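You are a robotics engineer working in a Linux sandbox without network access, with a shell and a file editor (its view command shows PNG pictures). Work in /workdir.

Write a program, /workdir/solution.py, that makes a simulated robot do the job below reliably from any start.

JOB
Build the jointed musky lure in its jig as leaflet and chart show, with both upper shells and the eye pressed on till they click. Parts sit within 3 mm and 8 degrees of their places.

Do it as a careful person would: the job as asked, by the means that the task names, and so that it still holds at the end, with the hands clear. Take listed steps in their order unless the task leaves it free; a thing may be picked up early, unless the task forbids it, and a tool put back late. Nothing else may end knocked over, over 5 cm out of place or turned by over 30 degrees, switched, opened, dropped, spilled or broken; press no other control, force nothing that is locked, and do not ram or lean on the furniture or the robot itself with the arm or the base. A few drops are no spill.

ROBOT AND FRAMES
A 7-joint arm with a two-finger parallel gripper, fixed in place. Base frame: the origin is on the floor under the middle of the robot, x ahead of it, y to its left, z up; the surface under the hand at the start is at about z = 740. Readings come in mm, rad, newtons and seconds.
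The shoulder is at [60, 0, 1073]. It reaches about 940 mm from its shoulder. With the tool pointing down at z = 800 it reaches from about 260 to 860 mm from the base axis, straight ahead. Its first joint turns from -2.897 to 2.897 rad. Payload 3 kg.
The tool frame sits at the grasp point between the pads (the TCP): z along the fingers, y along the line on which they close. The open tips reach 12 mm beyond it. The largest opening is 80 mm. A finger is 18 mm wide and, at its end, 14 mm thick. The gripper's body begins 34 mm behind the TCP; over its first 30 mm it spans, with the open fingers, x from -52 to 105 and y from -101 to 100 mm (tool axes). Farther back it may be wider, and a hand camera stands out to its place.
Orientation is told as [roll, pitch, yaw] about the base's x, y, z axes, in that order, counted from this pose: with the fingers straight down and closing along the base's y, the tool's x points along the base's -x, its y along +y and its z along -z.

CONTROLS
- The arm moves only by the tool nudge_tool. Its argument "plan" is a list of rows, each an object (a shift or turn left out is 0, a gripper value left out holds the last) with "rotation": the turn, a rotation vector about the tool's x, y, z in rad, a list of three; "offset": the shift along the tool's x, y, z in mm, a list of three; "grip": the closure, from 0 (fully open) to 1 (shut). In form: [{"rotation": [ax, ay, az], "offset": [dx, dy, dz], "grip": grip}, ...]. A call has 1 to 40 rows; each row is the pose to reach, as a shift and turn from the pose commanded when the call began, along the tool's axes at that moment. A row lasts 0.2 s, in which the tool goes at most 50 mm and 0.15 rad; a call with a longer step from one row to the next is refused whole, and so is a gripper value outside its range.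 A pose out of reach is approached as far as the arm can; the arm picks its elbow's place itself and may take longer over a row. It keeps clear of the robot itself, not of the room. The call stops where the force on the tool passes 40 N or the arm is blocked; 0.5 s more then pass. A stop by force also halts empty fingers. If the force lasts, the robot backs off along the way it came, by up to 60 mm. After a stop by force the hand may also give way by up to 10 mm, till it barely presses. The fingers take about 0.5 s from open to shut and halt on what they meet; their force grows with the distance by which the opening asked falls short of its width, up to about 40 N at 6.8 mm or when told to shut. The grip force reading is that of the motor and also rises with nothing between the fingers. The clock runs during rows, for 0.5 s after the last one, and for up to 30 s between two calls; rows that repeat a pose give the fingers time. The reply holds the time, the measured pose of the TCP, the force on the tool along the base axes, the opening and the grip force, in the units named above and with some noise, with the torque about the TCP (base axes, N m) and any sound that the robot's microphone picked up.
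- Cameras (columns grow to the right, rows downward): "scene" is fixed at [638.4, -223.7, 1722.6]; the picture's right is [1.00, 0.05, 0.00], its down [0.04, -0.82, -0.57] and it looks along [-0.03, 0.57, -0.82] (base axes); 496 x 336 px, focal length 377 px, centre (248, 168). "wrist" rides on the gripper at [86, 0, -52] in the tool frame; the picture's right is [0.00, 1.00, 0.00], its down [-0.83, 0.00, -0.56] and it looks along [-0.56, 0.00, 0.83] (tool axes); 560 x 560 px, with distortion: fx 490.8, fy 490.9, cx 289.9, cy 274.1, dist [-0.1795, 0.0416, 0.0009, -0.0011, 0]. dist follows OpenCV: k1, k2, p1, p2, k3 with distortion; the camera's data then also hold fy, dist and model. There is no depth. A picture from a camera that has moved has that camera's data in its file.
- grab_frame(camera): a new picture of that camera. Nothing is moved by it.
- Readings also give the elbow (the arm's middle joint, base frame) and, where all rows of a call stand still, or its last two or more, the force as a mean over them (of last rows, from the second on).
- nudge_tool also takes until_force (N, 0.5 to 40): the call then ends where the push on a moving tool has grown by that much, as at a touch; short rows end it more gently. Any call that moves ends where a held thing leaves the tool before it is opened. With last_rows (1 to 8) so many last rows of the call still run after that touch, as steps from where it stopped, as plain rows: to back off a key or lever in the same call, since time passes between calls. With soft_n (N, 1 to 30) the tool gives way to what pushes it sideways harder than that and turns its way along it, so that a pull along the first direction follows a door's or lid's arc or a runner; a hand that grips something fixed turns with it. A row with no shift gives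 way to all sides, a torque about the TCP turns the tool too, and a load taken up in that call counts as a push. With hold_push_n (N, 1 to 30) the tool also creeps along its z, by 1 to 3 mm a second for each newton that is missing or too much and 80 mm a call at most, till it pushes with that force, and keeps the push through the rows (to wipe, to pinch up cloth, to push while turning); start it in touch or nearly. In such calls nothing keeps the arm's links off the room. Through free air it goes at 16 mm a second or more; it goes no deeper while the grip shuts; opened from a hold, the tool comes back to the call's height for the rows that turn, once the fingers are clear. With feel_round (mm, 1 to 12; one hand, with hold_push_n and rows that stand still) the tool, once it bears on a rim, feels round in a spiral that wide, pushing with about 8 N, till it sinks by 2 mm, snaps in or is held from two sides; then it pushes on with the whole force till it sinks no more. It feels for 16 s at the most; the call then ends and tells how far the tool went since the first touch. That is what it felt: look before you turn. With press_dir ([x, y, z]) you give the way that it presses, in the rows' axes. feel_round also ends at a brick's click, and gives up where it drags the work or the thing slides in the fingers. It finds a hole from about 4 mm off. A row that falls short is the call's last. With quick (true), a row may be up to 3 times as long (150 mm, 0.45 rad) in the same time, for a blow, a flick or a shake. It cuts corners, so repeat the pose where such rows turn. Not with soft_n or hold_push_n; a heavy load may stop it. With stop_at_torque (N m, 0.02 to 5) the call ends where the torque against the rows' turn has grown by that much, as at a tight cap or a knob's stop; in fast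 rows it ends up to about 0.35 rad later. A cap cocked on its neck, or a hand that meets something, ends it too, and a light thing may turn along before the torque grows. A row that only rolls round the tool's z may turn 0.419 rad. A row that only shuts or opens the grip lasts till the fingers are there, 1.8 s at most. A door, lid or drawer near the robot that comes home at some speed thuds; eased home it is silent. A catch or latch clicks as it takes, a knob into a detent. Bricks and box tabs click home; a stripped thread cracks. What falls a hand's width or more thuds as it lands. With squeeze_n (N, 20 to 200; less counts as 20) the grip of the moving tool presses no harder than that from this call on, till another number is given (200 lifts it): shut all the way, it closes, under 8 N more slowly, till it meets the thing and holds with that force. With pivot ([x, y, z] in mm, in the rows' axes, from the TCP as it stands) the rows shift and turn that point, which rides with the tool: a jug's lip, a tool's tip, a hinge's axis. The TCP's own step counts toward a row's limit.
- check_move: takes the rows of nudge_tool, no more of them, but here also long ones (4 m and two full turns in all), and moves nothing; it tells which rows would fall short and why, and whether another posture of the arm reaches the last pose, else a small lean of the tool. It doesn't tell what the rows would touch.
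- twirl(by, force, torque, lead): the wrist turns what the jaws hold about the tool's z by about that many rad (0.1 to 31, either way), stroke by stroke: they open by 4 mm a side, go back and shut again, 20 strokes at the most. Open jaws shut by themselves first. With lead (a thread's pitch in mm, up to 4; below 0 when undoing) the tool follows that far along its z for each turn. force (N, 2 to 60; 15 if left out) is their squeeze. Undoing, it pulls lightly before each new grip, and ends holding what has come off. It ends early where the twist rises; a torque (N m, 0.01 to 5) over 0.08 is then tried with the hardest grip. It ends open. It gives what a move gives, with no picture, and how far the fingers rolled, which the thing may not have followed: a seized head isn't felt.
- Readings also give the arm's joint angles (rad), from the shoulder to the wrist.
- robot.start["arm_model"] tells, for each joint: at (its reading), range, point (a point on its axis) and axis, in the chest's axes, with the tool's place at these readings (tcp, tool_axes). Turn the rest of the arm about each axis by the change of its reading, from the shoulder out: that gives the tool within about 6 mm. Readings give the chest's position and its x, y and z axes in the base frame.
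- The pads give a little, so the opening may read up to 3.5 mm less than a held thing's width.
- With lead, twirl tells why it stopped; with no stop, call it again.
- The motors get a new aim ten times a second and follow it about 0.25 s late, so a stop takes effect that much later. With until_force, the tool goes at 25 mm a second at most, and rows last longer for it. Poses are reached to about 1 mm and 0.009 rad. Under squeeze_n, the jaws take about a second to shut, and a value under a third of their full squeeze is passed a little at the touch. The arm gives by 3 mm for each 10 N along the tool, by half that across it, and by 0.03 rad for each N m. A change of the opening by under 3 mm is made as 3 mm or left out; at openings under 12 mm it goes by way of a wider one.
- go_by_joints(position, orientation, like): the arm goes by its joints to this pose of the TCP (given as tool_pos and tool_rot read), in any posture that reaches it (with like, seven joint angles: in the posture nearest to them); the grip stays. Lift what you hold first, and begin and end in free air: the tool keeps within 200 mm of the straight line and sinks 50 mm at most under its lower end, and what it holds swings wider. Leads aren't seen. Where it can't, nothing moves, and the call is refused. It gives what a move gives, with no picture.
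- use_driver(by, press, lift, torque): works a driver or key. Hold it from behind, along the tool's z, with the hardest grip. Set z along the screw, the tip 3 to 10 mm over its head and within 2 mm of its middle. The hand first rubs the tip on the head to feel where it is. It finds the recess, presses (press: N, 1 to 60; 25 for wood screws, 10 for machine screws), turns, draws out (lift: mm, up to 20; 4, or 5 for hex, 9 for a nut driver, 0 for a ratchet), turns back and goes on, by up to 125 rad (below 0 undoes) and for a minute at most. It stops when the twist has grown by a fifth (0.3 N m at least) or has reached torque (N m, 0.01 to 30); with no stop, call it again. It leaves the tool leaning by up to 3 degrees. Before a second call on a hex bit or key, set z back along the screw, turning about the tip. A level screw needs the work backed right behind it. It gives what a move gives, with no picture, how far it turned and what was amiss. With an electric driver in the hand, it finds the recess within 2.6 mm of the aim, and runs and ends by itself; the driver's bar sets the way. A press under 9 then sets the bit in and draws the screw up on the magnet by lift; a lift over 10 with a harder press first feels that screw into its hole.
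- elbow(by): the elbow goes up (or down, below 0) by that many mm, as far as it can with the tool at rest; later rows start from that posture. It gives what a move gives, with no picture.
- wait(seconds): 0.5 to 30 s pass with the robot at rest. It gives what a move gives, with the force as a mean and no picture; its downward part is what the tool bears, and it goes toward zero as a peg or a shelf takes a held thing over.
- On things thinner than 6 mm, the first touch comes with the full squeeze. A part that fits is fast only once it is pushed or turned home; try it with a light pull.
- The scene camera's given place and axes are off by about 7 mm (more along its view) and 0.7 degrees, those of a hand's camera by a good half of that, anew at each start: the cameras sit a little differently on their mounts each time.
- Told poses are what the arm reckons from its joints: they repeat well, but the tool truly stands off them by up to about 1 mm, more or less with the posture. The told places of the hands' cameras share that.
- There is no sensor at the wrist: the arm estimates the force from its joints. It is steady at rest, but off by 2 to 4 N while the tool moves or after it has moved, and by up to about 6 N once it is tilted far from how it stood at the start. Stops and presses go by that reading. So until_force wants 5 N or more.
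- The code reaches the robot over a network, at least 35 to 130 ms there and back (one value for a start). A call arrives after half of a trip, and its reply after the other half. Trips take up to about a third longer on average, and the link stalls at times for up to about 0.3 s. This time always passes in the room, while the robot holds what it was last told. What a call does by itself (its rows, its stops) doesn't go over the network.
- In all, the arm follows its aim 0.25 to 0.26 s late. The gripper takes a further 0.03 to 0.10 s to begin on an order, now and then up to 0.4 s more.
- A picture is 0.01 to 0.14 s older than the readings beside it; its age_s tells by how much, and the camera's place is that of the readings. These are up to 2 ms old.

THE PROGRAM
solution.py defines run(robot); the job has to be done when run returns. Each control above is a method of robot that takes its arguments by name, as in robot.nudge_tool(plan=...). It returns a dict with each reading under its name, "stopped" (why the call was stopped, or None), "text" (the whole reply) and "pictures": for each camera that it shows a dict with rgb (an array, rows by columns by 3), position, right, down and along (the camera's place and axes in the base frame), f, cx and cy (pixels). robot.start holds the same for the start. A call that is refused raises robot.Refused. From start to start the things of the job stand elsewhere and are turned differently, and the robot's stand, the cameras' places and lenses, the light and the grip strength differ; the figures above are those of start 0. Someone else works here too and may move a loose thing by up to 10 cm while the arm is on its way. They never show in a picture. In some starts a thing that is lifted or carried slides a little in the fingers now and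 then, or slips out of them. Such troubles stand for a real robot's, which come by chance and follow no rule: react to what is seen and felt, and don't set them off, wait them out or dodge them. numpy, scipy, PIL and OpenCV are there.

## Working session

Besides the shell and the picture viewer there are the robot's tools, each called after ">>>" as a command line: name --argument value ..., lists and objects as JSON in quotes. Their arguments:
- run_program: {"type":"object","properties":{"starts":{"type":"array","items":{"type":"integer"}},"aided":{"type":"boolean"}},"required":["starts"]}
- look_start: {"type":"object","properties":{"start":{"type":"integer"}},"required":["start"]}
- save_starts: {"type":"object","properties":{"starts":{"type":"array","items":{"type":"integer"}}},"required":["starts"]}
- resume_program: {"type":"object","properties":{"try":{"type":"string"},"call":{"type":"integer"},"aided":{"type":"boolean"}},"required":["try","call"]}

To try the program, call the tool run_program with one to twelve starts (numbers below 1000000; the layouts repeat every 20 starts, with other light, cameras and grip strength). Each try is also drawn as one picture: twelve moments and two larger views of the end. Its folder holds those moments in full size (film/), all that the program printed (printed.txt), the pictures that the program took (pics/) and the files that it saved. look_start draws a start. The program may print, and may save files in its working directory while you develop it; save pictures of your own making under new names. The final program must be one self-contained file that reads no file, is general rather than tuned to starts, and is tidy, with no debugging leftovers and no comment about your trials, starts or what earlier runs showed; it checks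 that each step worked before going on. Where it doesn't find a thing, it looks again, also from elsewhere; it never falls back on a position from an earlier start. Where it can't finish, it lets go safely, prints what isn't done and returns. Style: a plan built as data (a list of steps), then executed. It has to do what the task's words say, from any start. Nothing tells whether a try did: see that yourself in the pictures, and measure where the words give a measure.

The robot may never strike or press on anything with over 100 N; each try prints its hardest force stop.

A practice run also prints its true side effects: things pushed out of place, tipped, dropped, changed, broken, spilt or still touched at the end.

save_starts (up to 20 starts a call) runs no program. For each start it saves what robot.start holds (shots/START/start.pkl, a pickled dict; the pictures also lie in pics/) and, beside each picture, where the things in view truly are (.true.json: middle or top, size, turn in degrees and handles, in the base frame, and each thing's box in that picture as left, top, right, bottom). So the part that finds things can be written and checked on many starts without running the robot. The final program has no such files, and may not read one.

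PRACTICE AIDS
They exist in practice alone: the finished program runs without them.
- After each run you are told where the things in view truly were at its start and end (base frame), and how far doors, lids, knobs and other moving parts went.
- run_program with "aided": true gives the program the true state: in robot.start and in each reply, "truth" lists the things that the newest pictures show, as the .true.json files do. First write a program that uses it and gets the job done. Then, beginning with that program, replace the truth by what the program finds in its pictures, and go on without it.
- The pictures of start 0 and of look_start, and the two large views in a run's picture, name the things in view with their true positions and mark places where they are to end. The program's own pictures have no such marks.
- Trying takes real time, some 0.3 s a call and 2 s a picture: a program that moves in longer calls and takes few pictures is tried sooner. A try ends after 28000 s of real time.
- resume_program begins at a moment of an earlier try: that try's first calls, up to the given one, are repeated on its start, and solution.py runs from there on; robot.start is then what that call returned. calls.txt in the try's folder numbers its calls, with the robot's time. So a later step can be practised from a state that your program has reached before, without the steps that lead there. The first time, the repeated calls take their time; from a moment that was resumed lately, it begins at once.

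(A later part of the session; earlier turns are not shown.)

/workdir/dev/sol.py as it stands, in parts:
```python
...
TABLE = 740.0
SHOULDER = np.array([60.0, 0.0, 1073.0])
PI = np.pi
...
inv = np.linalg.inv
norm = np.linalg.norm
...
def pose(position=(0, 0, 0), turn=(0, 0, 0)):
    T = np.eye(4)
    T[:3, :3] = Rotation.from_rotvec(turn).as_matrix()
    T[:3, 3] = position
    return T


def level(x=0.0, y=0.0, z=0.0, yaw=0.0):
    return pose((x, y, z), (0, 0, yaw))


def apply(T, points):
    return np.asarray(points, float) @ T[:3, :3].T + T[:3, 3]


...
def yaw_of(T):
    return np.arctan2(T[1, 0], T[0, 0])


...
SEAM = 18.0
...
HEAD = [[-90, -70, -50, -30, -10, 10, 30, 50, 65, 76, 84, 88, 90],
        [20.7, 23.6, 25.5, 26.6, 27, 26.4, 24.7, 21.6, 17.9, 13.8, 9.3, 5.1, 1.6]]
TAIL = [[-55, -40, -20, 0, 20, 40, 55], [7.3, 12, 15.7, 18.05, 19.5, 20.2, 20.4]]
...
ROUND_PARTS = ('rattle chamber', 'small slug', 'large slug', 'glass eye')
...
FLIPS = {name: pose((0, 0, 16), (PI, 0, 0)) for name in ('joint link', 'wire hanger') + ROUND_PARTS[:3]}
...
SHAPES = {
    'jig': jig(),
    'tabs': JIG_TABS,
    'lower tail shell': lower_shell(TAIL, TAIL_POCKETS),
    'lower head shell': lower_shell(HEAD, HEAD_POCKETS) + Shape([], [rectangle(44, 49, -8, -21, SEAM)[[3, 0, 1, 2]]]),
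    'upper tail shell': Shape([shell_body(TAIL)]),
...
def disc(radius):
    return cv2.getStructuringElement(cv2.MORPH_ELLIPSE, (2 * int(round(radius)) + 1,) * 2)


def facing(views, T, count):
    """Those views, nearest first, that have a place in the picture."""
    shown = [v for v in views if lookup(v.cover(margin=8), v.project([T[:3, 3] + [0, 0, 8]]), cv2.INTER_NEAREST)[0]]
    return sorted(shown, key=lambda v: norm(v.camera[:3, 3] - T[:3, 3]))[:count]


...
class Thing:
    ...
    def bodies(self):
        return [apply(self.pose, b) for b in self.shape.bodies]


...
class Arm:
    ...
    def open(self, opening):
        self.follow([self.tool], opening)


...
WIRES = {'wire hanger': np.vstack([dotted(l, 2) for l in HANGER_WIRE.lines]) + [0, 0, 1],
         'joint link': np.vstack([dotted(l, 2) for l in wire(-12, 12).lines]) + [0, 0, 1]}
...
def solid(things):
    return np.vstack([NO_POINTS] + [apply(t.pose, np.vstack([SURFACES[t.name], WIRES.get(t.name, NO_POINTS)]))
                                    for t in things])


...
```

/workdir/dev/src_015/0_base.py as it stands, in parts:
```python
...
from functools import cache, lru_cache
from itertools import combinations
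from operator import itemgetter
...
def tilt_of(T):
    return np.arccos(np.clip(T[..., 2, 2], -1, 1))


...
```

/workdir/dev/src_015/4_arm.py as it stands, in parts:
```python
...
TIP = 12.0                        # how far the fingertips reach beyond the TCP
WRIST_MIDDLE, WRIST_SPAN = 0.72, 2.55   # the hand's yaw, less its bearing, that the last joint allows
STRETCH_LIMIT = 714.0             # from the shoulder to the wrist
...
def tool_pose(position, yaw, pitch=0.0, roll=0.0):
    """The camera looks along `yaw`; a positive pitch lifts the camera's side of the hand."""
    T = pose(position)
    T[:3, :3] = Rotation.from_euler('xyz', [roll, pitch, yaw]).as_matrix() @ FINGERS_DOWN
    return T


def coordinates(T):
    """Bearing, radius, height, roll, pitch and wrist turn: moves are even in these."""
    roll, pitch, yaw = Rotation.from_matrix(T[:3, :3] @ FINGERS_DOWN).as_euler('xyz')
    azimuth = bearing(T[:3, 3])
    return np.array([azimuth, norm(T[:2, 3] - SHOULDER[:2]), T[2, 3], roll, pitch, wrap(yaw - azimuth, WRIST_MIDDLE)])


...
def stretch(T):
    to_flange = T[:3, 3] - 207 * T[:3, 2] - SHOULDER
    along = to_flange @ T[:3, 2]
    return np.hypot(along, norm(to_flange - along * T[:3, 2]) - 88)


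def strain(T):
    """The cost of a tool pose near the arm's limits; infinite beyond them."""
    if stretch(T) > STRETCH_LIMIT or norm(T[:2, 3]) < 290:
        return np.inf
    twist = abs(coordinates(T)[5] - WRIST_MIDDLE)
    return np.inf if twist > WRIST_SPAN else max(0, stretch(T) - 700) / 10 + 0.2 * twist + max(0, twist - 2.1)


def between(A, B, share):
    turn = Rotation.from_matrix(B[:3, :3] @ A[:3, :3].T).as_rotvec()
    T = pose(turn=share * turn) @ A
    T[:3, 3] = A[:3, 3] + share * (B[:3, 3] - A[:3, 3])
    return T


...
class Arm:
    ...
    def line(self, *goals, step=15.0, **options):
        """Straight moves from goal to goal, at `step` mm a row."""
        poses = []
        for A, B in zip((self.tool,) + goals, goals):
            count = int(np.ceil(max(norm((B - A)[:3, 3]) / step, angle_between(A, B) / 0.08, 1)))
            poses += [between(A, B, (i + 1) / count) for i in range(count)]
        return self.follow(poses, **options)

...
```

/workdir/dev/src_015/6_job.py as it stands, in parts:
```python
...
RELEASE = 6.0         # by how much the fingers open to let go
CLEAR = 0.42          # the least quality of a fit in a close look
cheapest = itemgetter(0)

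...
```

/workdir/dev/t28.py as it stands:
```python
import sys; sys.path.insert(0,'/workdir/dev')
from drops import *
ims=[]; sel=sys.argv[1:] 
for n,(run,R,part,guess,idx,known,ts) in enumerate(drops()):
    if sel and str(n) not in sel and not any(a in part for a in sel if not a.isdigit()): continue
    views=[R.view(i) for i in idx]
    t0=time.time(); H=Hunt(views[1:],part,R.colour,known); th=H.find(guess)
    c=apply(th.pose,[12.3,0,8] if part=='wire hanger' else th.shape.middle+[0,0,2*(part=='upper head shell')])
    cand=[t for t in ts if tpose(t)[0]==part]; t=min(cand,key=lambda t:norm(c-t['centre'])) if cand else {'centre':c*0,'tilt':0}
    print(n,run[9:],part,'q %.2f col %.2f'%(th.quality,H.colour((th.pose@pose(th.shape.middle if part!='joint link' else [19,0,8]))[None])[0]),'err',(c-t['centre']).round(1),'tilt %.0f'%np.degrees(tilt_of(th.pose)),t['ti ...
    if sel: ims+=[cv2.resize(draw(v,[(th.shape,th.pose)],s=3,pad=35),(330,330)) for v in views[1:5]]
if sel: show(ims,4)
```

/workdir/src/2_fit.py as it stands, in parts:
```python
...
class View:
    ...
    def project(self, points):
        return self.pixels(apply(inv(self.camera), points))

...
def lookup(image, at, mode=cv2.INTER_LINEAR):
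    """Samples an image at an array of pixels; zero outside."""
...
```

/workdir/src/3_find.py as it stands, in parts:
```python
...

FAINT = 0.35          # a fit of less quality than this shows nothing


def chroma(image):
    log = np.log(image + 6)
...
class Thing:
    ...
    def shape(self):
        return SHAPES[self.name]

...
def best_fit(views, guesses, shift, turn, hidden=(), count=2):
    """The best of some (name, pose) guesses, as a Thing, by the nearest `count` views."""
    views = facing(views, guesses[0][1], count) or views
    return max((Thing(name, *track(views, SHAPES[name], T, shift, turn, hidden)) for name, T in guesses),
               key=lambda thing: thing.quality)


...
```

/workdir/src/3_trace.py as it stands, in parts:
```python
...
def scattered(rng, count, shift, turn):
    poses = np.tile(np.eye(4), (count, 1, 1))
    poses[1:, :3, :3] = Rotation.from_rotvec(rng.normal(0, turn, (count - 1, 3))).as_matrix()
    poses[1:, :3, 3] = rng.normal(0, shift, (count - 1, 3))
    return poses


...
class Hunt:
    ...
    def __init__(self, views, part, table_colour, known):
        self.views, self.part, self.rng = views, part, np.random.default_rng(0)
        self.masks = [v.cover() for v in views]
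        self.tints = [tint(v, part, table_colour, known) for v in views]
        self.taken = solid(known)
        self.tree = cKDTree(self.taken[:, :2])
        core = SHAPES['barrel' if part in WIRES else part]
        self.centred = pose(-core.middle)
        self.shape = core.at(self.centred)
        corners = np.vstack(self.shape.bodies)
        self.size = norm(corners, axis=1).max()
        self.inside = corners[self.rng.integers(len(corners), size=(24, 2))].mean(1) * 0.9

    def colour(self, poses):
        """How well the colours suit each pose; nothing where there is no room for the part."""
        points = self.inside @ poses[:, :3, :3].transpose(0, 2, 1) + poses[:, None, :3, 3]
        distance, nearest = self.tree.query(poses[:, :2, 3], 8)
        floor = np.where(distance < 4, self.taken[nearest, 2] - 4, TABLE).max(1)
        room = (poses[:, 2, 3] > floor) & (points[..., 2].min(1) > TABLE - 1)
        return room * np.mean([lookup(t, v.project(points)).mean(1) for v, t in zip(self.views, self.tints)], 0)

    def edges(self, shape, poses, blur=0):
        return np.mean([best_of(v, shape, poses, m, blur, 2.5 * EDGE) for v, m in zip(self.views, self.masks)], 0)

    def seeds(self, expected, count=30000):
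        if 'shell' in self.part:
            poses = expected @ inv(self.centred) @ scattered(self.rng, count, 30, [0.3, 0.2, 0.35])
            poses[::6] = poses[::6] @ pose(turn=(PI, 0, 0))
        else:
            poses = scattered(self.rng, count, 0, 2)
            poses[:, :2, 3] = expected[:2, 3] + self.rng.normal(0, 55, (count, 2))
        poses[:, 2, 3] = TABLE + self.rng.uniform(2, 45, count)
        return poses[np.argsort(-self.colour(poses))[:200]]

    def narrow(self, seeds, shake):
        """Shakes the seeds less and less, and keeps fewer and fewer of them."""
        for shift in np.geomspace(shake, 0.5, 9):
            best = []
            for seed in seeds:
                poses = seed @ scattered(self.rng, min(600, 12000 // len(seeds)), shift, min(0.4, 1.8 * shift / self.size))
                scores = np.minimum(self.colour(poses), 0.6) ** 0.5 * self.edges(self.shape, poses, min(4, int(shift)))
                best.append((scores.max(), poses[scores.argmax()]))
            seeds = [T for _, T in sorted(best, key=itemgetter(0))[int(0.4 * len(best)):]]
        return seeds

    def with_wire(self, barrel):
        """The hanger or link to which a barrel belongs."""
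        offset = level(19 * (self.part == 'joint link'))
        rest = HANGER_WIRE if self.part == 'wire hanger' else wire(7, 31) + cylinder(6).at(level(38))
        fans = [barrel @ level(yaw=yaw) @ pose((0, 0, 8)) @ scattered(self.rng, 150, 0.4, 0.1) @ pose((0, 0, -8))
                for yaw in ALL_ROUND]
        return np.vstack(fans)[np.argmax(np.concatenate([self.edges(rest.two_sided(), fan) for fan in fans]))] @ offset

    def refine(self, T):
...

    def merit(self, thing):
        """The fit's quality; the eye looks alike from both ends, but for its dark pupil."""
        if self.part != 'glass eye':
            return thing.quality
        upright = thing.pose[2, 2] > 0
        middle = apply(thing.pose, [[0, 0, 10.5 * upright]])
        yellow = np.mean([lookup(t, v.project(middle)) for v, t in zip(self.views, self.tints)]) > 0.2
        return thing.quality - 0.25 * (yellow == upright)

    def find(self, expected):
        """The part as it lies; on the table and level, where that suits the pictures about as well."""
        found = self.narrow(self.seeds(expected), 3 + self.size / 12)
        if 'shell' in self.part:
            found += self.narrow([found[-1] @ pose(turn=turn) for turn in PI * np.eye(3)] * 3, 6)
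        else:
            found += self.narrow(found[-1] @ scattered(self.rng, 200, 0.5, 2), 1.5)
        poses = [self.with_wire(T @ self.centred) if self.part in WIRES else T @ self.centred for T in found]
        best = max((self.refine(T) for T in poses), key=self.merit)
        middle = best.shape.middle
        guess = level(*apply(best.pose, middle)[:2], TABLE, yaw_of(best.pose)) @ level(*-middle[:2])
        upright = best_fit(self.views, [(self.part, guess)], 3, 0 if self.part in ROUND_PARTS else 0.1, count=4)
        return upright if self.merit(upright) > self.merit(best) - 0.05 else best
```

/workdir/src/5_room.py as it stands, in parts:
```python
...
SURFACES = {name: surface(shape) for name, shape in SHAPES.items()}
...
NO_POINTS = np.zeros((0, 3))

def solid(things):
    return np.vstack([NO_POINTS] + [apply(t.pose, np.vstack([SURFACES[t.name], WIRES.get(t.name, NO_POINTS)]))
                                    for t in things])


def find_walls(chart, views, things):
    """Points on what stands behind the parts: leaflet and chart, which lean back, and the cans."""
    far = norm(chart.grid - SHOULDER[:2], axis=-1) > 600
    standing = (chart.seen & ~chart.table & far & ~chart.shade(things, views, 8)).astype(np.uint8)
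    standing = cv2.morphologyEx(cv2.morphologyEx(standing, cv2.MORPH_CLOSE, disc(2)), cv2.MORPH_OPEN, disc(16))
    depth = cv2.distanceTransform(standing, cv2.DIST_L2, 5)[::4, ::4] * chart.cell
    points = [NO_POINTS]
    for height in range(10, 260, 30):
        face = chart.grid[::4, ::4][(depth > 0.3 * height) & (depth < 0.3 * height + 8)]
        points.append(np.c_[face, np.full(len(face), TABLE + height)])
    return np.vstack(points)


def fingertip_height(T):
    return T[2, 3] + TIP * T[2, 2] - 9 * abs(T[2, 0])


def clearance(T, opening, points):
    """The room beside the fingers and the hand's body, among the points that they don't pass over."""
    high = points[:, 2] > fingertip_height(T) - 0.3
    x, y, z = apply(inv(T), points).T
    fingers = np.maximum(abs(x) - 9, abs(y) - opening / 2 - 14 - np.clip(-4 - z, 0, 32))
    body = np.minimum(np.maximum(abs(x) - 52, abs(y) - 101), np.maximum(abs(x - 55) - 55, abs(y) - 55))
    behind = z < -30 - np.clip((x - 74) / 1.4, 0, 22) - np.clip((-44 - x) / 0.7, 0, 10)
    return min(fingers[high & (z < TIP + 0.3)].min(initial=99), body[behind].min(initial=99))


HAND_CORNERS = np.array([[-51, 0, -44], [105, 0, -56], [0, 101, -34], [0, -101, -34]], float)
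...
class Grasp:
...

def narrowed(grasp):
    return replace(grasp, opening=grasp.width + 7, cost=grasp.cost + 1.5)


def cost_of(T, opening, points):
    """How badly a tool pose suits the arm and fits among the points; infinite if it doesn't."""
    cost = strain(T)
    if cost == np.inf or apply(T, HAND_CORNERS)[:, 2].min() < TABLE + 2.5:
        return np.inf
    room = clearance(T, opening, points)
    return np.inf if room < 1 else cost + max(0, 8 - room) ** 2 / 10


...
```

```bash
cd /workdir && python3 - <<'E'
p='src/3_trace.py'; s=open(p).read()
s=s.replace("        return poses[np.argsort(-self.colour(poses))[:200]]","        return poses[np.argsort(-self.colour(poses))]")
old=s[s.index('    def find('):]
new='''    def settle(self, seeds):
        """The part as it lies near the seeds; on the table and level, where that suits the pictures about as well."""
        found = self.narrow(seeds, 1.5 + self.size / 10)
        if 'shell' in self.part:
            found += self.narrow([found[-1] @ pose(turn=turn) for turn in PI * np.eye(3)] * 3, 6)
        else:
            found += self.narrow(found[-1] @ scattered(self.rng, 120, 0.5, 2), 1.5)
        poses = [self.with_wire(T @ self.centred) if self.part in WIRES else T @ self.centred for T in found]
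        best = max((self.refine(T) for T in poses), key=self.merit)
        middle = best.shape.middle
        guess = level(*apply(best.pose, middle)[:2], TABLE, yaw_of(best.pose)) @ level(*-middle[:2])
        upright = best_fit(self.views, [(self.part, guess)], 3, 0 if self.part in ROUND_PARTS else 0.1, count=4)
        return upright if self.merit(upright) > self.merit(best) - 0.05 else best

    def find(self, expected):
        """Tries the likeliest places one after the other; None if the part is at none of them."""
        seeds, things = self.seeds(expected), []
        while len(things) < 5 and not any(self.merit(t) > SURE for t in things):
            here = norm(seeds[:, :2, 3] - seeds[0, :2, 3], axis=1) < 10 + self.size / 2
            things.append(self.settle(seeds[here][:60]))
            seeds = seeds[~here]
        best = max(things, key=self.merit)
        self.tried = things  #dbg
        return best if self.merit(best) > CLEAR else None
'''
s=s.replace(old,new)
s=s.replace("min(600, 12000 // len(seeds))","min(600, 8000 // len(seeds))")
s=s.replace("        return thing.quality - 0.25 * (yellow == upright)","        return thing.quality - 0.25 * (yellow == upright)")
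open(p,'w').write(s)
p='src/3_find.py'; s=open(p).read()
s=s.replace("FAINT = 0.35          # a fit of less quality than this shows nothing\n",
"""FAINT = 0.35          # a fit of less quality than this shows nothing
CLEAR = 0.42          # the least quality of a fit in a close look
SURE = 0.55           # a fit of more quality than this leaves no doubt
""")
open(p,'w').write(s)
p='src/6_job.py'; s=open(p).read()
s=s.replace("CLEAR = 0.42          # the least quality of a fit in a close look\n","")
open(p,'w').write(s)
p='dev/t28.py'; s=open(p).read()
s=s.replace("th=H.find(guess)","th=H.find(guess) or max(H.tried,key=H.merit)").replace("'%.0fs'%(time.time()-t0)","'%.0fs'%(time.time()-t0),[round(H.merit(t),2) for t in H.tried]")
open(p,'w').write(s)
E
(python3 dev/t28.py 0 1 2 3 4 5 6 7 8 9 10 11 12 13 > /tmp/a.txt & sleep 2; python3 dev/t28.py 14 15 16 17 18 19 20 21 22 23 24 25 26 27 28 29 > /tmp/b.txt; wait; cat /tmp/a.txt /tmp/b.txt) 2>&1 | cut -c1-150
```

```text
0 1 upper tail shell q 0.83 col 0.68 err [ 0.4 -0.4 -0.1] tilt 22 22 off guess 24 4s [0.83]
1 1 large slug q 0.76 col 0.78 err [0.6 0.  0. ] tilt 0 0 off guess 40 6s [0.76]
2 1 upper head shell q 0.63 col 0.89 err [0.8 0.4 0.2] tilt 14 13 off guess 51 5s [0.63]
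3 1 wire hanger q 0.63 col 0.91 err [ 0.6 -0.5 -0.2] tilt 16 16 off guess 42 4s [0.63]
4 1 glass eye q 0.87 col 0.64 err [0.4 0.7 0.1] tilt 1 0 off guess 41 7s [np.float64(0.39), np.float64(0.87)]
5 1 diving lip q 0.50 col 0.98 err [ 0.7 -0.4  1.1] tilt 69 104 off guess 65 25s [0.5, 0.45, 0.5, 0.44, 0.32]
6 1 wire hanger q 0.30 col 0.93 err [ 10.9 -34.3 -14.8] tilt 87 0 off guess 95 21s [0.3, 0.3, 0.3, 0.29, 0.29]
7 4 large slug q 0.74 col 0.82 err [-0.4  1.   0. ] tilt 0 0 off guess 81 5s [0.74]
8 4 upper tail shell q 0.84 col 0.47 err [-0.2  1.   0.4] tilt 15 15 off guess 45 4s [0.84]
9 4 rattle chamber q 0.80 col 0.98 err [519.1 387.3 760.4] tilt 0 0 off guess 61 5s [0.8]
10 7 joint link q 0.72 col 0.88 err [-0.3 -0.3  0. ] tilt 0 0 off guess 43 4s [0.72]
11 7 large slug q 0.84 col 0.83 err [-1.1 -0.8  0.1] tilt 0 0 off guess 36 5s [0.84]
12 7 wire hanger q 0.65 col 0.92 err [-0.5 -0.  -0.3] tilt 88 90 off guess 73 4s [0.65]
13 7 wire hanger q 0.62 col 0.92 err [-0.5 -0.7  0.5] tilt 90 90 off guess 73 4s [0.62]
14 7 wire hanger q 0.55 col 0.87 err [-0.7 -0.8  0.3] tilt 89 90 off guess 35 5s [0.55]
15 7 rattle chamber q 0.76 col 0.80 err [-1.4 -0.2 -0.7] tilt 89 90 off guess 104 4s [0.76]
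16 7 small slug q 0.47 col 0.31 err [-18.7 -25.3  16.8] tilt 36 90 off guess 173 9s [0.43, 0.47, 0.36, 0.47, 0.44]
17 7 wire hanger q 0.61 col 0.94 err [-0.4  0.   0.2] tilt 89 90 off guess 22 4s [0.61]
18 7 upper head shell q 0.73 col 0.32 err [-0.8 -0.4  0.2] tilt 19 18 off guess 59 5s [0.73]
19 7 lower head shell q 0.79 col 0.82 err [-1.   0.  -0.8] tilt 5 5 off guess 64 8s [0.79]
20 7 glass eye q 0.48 col 0.80 err [ -94.5 -141.9   29.3] tilt 94 0 off guess 94 18s [np.float64(0.4), np.float64(0.46), np.float64(0.48), np.float64(
21 7 upper tail shell q 0.42 col 0.30 err [-81.4  73.7  -3.7] tilt 148 39 off guess 58 17s [0.31, 0.37, 0.3, 0.42, 0.23]
22 7 diving lip q 0.60 col 0.36 err [ 48.2 138.7  -8.4] tilt 55 19 off guess 160 5s [0.51, 0.6]
23 8 wire hanger q 0.66 col 0.65 err [0.3 1.2 0. ] tilt 0 0 off guess 40 5s [0.66]
24 8 diving lip q 0.56 col 0.82 err [ 0.3  0.6 -0.4] tilt 88 90 off guess 51 18s [0.41, 0.46, 0.56]
25 8 upper head shell q 0.80 col 0.90 err [0.6 1.7 0.1] tilt 17 17 off guess 58 6s [0.8]
26 8 glass eye q 0.71 col 0.99 err [0.7 0.8 0.9] tilt 174 180 off guess 19 4s [np.float64(0.71)]
27 8 large slug q 0.64 col 0.79 err [ 0.5  1.  -0.5] tilt 90 90 off guess 61 15s [0.32, 0.35, 0.64]
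28 8 upper tail shell q 0.82 col 1.00 err [1.3 1.5 0.3] tilt 179 180 off guess 38 4s [0.82]
29 8 wire hanger q 0.58 col 0.90 err [ 0.3  0.4 -0.8] tilt 89 90 off guess 32 4s [0.58]
```

```bash
cd /workdir && python3 - <<'E'
p='src/3_trace.py'; s=open(p).read()
old=s[s.index('    def colour('):s.index('    def edges(')]
new='''    def colour(self, poses):
        """How well the colours suit each pose; nothing where the part would be buried or would float."""
        points = self.inside @ poses[:, :3, :3].transpose(0, 2, 1) + poses[:, None, :3, 3]
        corners = self.corners @ poses[:, :3, :3].transpose(0, 2, 1) + poses[:, None, :3, 3]
        buried = (poses[:, 2, 3] < self.ground(poses[:, :3, 3], 0) - 4) | (points[..., 2].min(1) < TABLE - 1)
        floats = (np.hstack([corners, points])[..., 2] - self.ground(np.hstack([corners, points]), 1)).min(1) > 5
        return ~buried * ~floats * np.mean([lookup(t, v.project(points)).mean(1) for v, t in zip(self.views, self.tints)], 0)

    def ground(self, points, widened):
        return TABLE + lookup(self.relief[widened], (points[..., :2] - self.origin) / 2, cv2.INTER_NEAREST)

'''
s=s.replace(old,new)
s=s.replace('''        self.taken = solid(known)
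        self.tree = cKDTree(self.taken[:, :2])
''','''        self.origin, relief = SHOULDER[:2] - 1100, np.zeros((1100, 1100), np.float32)
        for body in sorted((b for t in known for b in t.bodies()), key=lambda b: b[:, 2].max()):
            corners = ((body[:, :2] - self.origin) / 2).round().astype(np.int32)
            cv2.fillConvexPoly(relief, cv2.convexHull(corners), float(body[:, 2].max() - TABLE))
        self.relief = cv2.erode(relief, disc(1)), cv2.dilate(relief, disc(3))
''')
s=s.replace('''        self.inside = corners[self.rng.integers(len(corners), size=(24, 2))].mean(1) * 0.9
''','''        self.corners = self.rng.permutation(corners)[:24]
        self.inside = corners[self.rng.integers(len(corners), size=(24, 2))].mean(1) * 0.9
''')
old=s[s.index('    def merit('):s.index('    def settle(')]
new='''    def merit(self, thing):
        """The fit's quality, less for wrong colours; the eye looks alike from both ends, but for its dark pupil."""
        core = thing.pose @ level(-19 * (self.part == 'joint link')) @ inv(self.centred)
        merit = thing.quality - max(0, 0.25 - self.colour(core[None])[0]) + 0.05 * (self.part == 'diving lip')
        if self.part == 'glass eye':
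            upright = thing.pose[2, 2] > 0
            middle = apply(thing.pose, [[0, 0, 10.5 * upright]])
            yellow = np.mean([lookup(t, v.project(middle)) for v, t in zip(self.views, self.tints)]) > 0.2
            merit -= 0.25 * (yellow == upright)
        return float(merit)

'''
s=s.replace(old,new)
open(p,'w').write(s)
E
(python3 dev/t28.py 0 1 2 3 4 5 6 7 8 9 10 11 12 13 > /tmp/a.txt & sleep 2; python3 dev/t28.py 14 15 16 17 18 19 20 21 22 23 24 25 26 27 28 29 > /tmp/b.txt; wait; cat /tmp/a.txt /tmp/b.txt) 2>&1 | cut -c1-150
```

```text
0 1 upper tail shell q 0.83 col 0.69 err [ 0.5 -0.4 -0.1] tilt 22 22 off guess 24 4s [0.83]
1 1 large slug q 0.76 col 0.77 err [0.6 0.  0. ] tilt 0 0 off guess 40 6s [0.76]
2 1 upper head shell q 0.63 col 0.85 err [0.8 0.4 0.2] tilt 14 13 off guess 51 5s [0.63]
3 1 wire hanger q 0.63 col 0.94 err [ 0.7 -0.6 -0.1] tilt 16 16 off guess 42 4s [0.63]
4 1 glass eye q 0.87 col 0.59 err [0.4 0.7 0.1] tilt 1 0 off guess 41 6s [0.36, 0.87]
5 1 diving lip q 0.50 col 0.94 err [ 0.6 -0.3  1.1] tilt 69 104 off guess 65 16s [0.55, 0.5, 0.55]
6 1 wire hanger q 0.30 col 0.76 err [-34.4 -17.6 -17.2] tilt 78 0 off guess 72 21s [0.28, 0.29, 0.3, 0.21, 0.21]
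7 4 large slug q 0.75 col 0.79 err [-0.4  1.   0. ] tilt 0 0 off guess 81 5s [0.75]
8 4 upper tail shell q 0.84 col 0.66 err [-0.2  1.   0.4] tilt 15 15 off guess 45 4s [0.84]
9 4 rattle chamber q 0.79 col 0.98 err [519.1 387.3 760.3] tilt 0 0 off guess 61 5s [0.79]
10 7 joint link q 0.72 col 0.88 err [-0.3 -0.3  0. ] tilt 0 0 off guess 43 4s [0.72]
11 7 large slug q 0.84 col 0.83 err [-1.1 -0.8  0.1] tilt 0 0 off guess 36 5s [0.84]
12 7 wire hanger q 0.65 col 0.90 err [-0.5  0.2 -0.4] tilt 88 90 off guess 73 4s [0.65]
13 7 wire hanger q 0.63 col 0.89 err [-0.4 -0.8  0.4] tilt 90 90 off guess 73 4s [0.63]
14 7 wire hanger q 0.72 col 0.92 err [-0.7 -0.9  0. ] tilt 0 0 off guess 59 12s [0.54, 0.54, 0.72]
15 7 rattle chamber q 0.75 col 0.81 err [-1.4 -0.2 -0.7] tilt 89 90 off guess 104 4s [0.75]
16 7 small slug q 0.57 col 0.09 err [-285.9  -37.7    6.3] tilt 89 90 off guess 192 14s [0.39, 0.41, 0.4, 0.4, 0.42]
17 7 wire hanger q 0.61 col 0.94 err [-0.4  0.   0.2] tilt 89 90 off guess 22 4s [0.61]
18 7 upper head shell q 0.73 col 0.31 err [-0.8 -0.4  0.2] tilt 19 18 off guess 59 5s [0.73]
19 7 lower head shell q 0.79 col 0.76 err [-1.   0.  -0.8] tilt 5 5 off guess 64 7s [0.79]
20 7 glass eye q 0.49 col 0.96 err [-207.3  -43.5   14.9] tilt 90 0 off guess 105 16s [0.4, 0.49, 0.43, 0.42, 0.09]
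21 7 upper tail shell q 0.34 col 0.62 err [-73.5 147.   -9.4] tilt 81 39 off guess 121 15s [0.33, 0.3, 0.34, 0.31, 0.3]
22 7 diving lip q 0.62 col 0.50 err [ 54.2 191.9 -31.4] tilt 52 19 off guess 209 2s [0.67]
23 8 wire hanger q 0.66 col 0.71 err [0.3 1.2 0. ] tilt 0 0 off guess 40 4s [0.66]
24 8 diving lip q 0.56 col 0.83 err [ 0.3  0.6 -0.4] tilt 88 90 off guess 51 6s [0.61]
25 8 upper head shell q 0.80 col 0.89 err [0.6 1.7 0.1] tilt 17 17 off guess 58 5s [0.8]
26 8 glass eye q 0.70 col 0.99 err [0.7 0.8 0.9] tilt 174 180 off guess 19 3s [0.7]
27 8 large slug q 0.63 col 0.67 err [ 0.5  1.  -0.4] tilt 90 90 off guess 61 14s [0.32, 0.35, 0.63]
28 8 upper tail shell q 0.82 col 1.00 err [1.3 1.5 0.3] tilt 179 180 off guess 38 3s [0.82]
29 8 wire hanger q 0.58 col 0.91 err [ 0.3  0.3 -0.8] tilt 89 90 off guess 32 4s [0.58]
```

```bash
cd /workdir && python3 dev/t28.py 16 20 22 | cut -c1-120
```

```text
16 7 small slug q 0.57 col 0.09 err [-285.9  -37.7    6.3] tilt 89 90 off guess 192 13s [0.39, 0.41, 0.4, 0.4, 0.42]
20 7 glass eye q 0.49 col 0.96 err [-207.3  -43.5   14.9] tilt 90 0 off guess 105 16s [0.4, 0.49, 0.43, 0.42, 0.09]
22 7 diving lip q 0.62 col 0.50 err [ 54.2 191.9 -31.4] tilt 52 19 off guess 209 2s [0.67]
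```

View /workdir/dev/a.png

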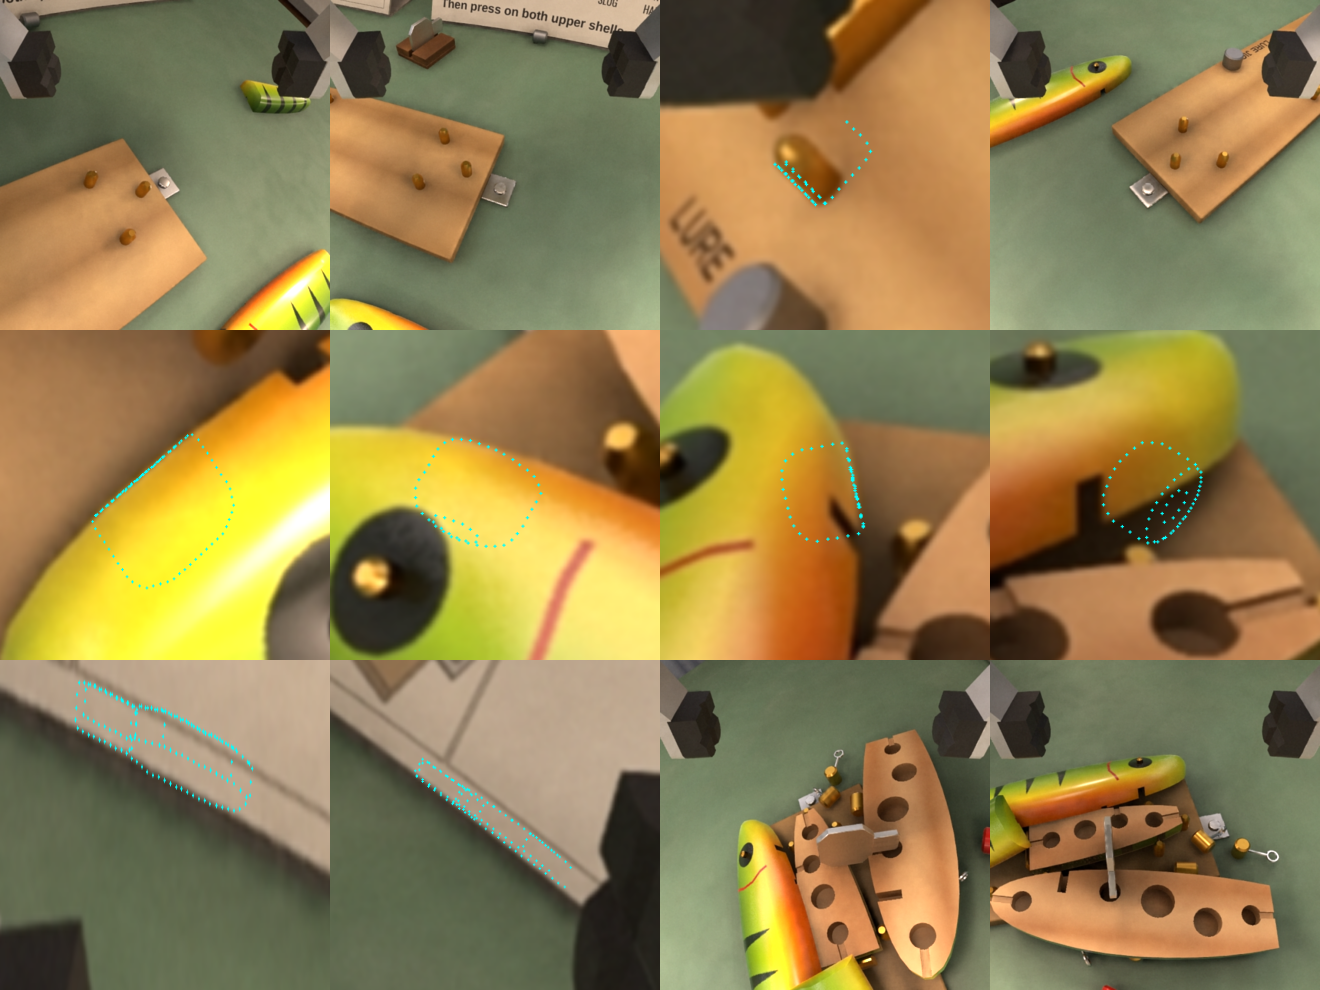

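```bash
cd /workdir && python3 - <<'E'
p='src/3_trace.py'; s=open(p).read()
s=s.replace('''        merit = thing.quality - max(0, 0.25 - self.colour(core[None])[0]) + 0.05 * (self.part == 'diving lip')
''','''        merit = thing.quality - max(0, 0.25 - self.colour(core[None])[0]) + 0.05 * (self.part == 'diving lip')
        merit -= 0.1 * max(0, len(self.views) - len(facing(self.views, core, 4)) - 1) ** 0.5 * 2
''').replace("merit -= 0.1 * max(0, len(self.views) - len(facing(self.views, core, 4)) - 1) ** 0.5 * 2","merit -= 0.2 * (len(facing(self.views, core, 4)) < len(self.views) - 1)")
s=s.replace('''"""The fit's quality, less for wrong colours; the eye looks alike from both ends, but for its dark pupil."""''',
'''"""The fit's quality, less for wrong colours, for few views of it, and for an eye without its dark pupil."""''')
s=s.replace("return best if self.merit(best) > CLEAR else None","return best if self.merit(best) > CLEAR + 0.04 else None")
open(p,'w').write(s)

p='src/4_arm.py'; s=open(p).read()
old=s[s.index('def strain('):s.index('def between(')]
new='''def strain(T):
    """The cost of a tool pose near the arm's limits; infinite beyond them."""
    if stretch(T) > STRETCH_LIMIT or norm(T[:2, 3]) < 290 or T[2, 2] > 0:
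        return np.inf
    roll, pitch, twist = coordinates(T)[3:]
    if abs(twist - WRIST_MIDDLE) > WRIST_SPAN or abs(roll) > 0.6 or pitch < -0.62 or (pitch > 0.75 and abs(twist) > 1.7):
        return np.inf
    twist = abs(twist - WRIST_MIDDLE)
    return max(0, stretch(T) - 700) / 10 + 0.2 * twist + max(0, twist - 2.1)


'''
s=s.replace(old,new)
open(p,'w').write(s)

p='src/5_room.py'; s=open(p).read()
old=s[s.index('def solid('):s.index('def find_walls(')]
new='''def solid(things):
    """Points on the upper sides of things."""
    points = [NO_POINTS]
    for thing in things:
        sides = thing.shape.bodies if tilt_of(thing.pose) > 0.2 else []
        points.append(apply(thing.pose, np.vstack([SURFACES[thing.name], WIRES.get(thing.name, NO_POINTS), *sides])))
    return np.vstack(points)


'''
s=s.replace(old,new)
old=s[s.index('def fingertip_height('):s.index('    x, y, z = apply(inv(T), points).T')]
new='''def fingertip_height(T, opening):
    return T[2, 3] + TIP * T[2, 2] - 9 * abs(T[2, 0]) - (opening / 2 + 14) * abs(T[2, 1])


def clearance(T, opening, points):
    """The room beside the fingers and the hand's body, among the points that they don't pass over."""
    high = points[:, 2] > fingertip_height(T, opening) - 0.3
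'''
s=s.replace(old,new)
s=s.replace('''    if cost == np.inf or apply(T, HAND_CORNERS)[:, 2].min() < TABLE + 2.5:
''','''    if cost == np.inf or apply(T, HAND_CORNERS)[:, 2].min() < TABLE + 2.5 or fingertip_height(T, opening) < TABLE + 0.7:
''')
s=s.replace('''def narrowed(grasp):''','''def pinch_lines(thing):
    """Where opposite faces of a part can be pinched, in its frame: a point, a direction, the width and a cost."""
    x, y = np.eye(3)[:2]
    flat = np.cross(thing.pose[2, :3], [0, 0, 1]) + 1e-6 * y
    flat /= norm(flat)
    if 'shell' in thing.name:
        outline, z = HEAD if 'head' in thing.name else TAIL, 4 if 'upper' in thing.name else SEAM - 4
        return [((at, 0, z), y, 2 * np.interp(at, *outline), abs(at) / 30) for at in np.linspace(0.9, -0.6, 7) * outline[0][0]]
    if thing.name == 'diving lip':
        return [((0, 0, z), y, 48, 0) for z in (15, 18, 21)] + [((0, -7, z), x, 4, 0) for z in (8, 18, 28)]
    if thing.name == 'glass eye':
        return [((0, 0, 4), flat, 15, 0)]
    lines = {'wire hanger': [(0, flat, 12, 0), (0, y, 12, 0), (12.75, x, 37.5, 1)],
             'joint link': [(0, x, 50, 0), (-19, y, 12, 1), (19, y, 12, 1)]}
    return [((at, 0, z), *line) for at, *line in lines.get(thing.name, [(0, flat, np.ptp(thing.shape.bodies[0][:, 0]), 0)])
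            for z in ((8,) if line[1] > 30 else (4.5, 8, 11.5))]


def righting_grasps(thing):
    """Pinches on a part as it lies, costed by how safely it can be stood up from them."""
    own, wires = solid([thing]), apply(thing.pose, WIRES.get(thing.name, NO_POINTS))
    grasps = []
    for point, direction, width, cost in pinch_lines(thing):
        for axis in np.outer([1, -1], thing.pose[:3, :3] @ direction):
            slope, yaw = np.arcsin(np.clip(axis[2], -1, 1)), np.arctan2(-axis[0], axis[1])
            for lean, pitch in product({0, np.clip(slope, -0.3, 0.3)}, (-0.58, -0.45, -0.3, -0.15, 0, 0.25, 0.5, 0.7)):
                turn = tool_pose((0, 0, 0), yaw, 0, slope - lean) @ pose(turn=(0, pitch, 0))
                for aside, depth in product((-6, 0, 6), (9.5, 6.5, 3)):
                    T = pose(apply(thing.pose, point)) @ turn @ pose((aside, 0, -depth))
                    opening = min(80, width + 16)
                    if fingertip_height(T, opening) > TABLE + 0.7 and clearance(T, width + 3, own) > 0.5:
                        tool = inv(thing.pose) @ T
                        shallow = (aside != 0) + (depth > 9)
                        grasp = Grasp(tool, width, opening, cost + 8 * abs(lean) + shallow + standing(thing.name, tool)[0], False)
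                        grasps += [grasp, narrowed(grasp)]
    return grasps


STANDING_POSES = np.array([tool_pose((0, 0, 0), 0, pitch) for pitch in np.radians(np.arange(-33, 81))])


def standing(name, tool):
    """How to stand a part on the table with the tool so on it: the risk, and both poses over the spot."""
    tools = STANDING_POSES
    parts = np.concatenate([tools @ inv(T @ tool) for T in (np.eye(4), FLIPS.get(name, np.eye(4)))])
    foot = (parts[:, 2, :3] @ np.vstack(SHAPES[name].bodies).T).min(1) + parts[:, 2, 3]
    hand = np.minimum((tools[:, 2, :3] @ HAND_CORNERS.T).min(1) - 3, TIP * tools[:, 2, 2] - 9 * abs(tools[:, 2, 0]) - 1)
    hand, steady = np.tile(hand, 2), 0.03 if name == 'diving lip' else 0.12
    risk = tilt_of(parts) / steady + np.maximum(foot - hand, 0) / 1.5 + 2 * np.tile(abs(tools[:, 2, 0]), 2)
    best = risk.argmin()
    over = level(*-parts[best, :2, 3], -min(foot[best], hand[best]))
    return risk[best], over @ tools[best % len(tools)], level(yaw=yaw_of(parts[best]))


def narrowed(grasp):''')
s=s.replace("    own, wires = solid([thing]), apply(thing.pose, WIRES.get(thing.name, NO_POINTS))\n    grasps = []\n","    own, grasps = solid([thing]), []\n")
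open(p,'w').write(s)
p='src/0_base.py'; s=open(p).read()
s=s.replace("from itertools import combinations","from itertools import combinations, product")
open(p,'w').write(s)
E
```

```text
(no output)
```

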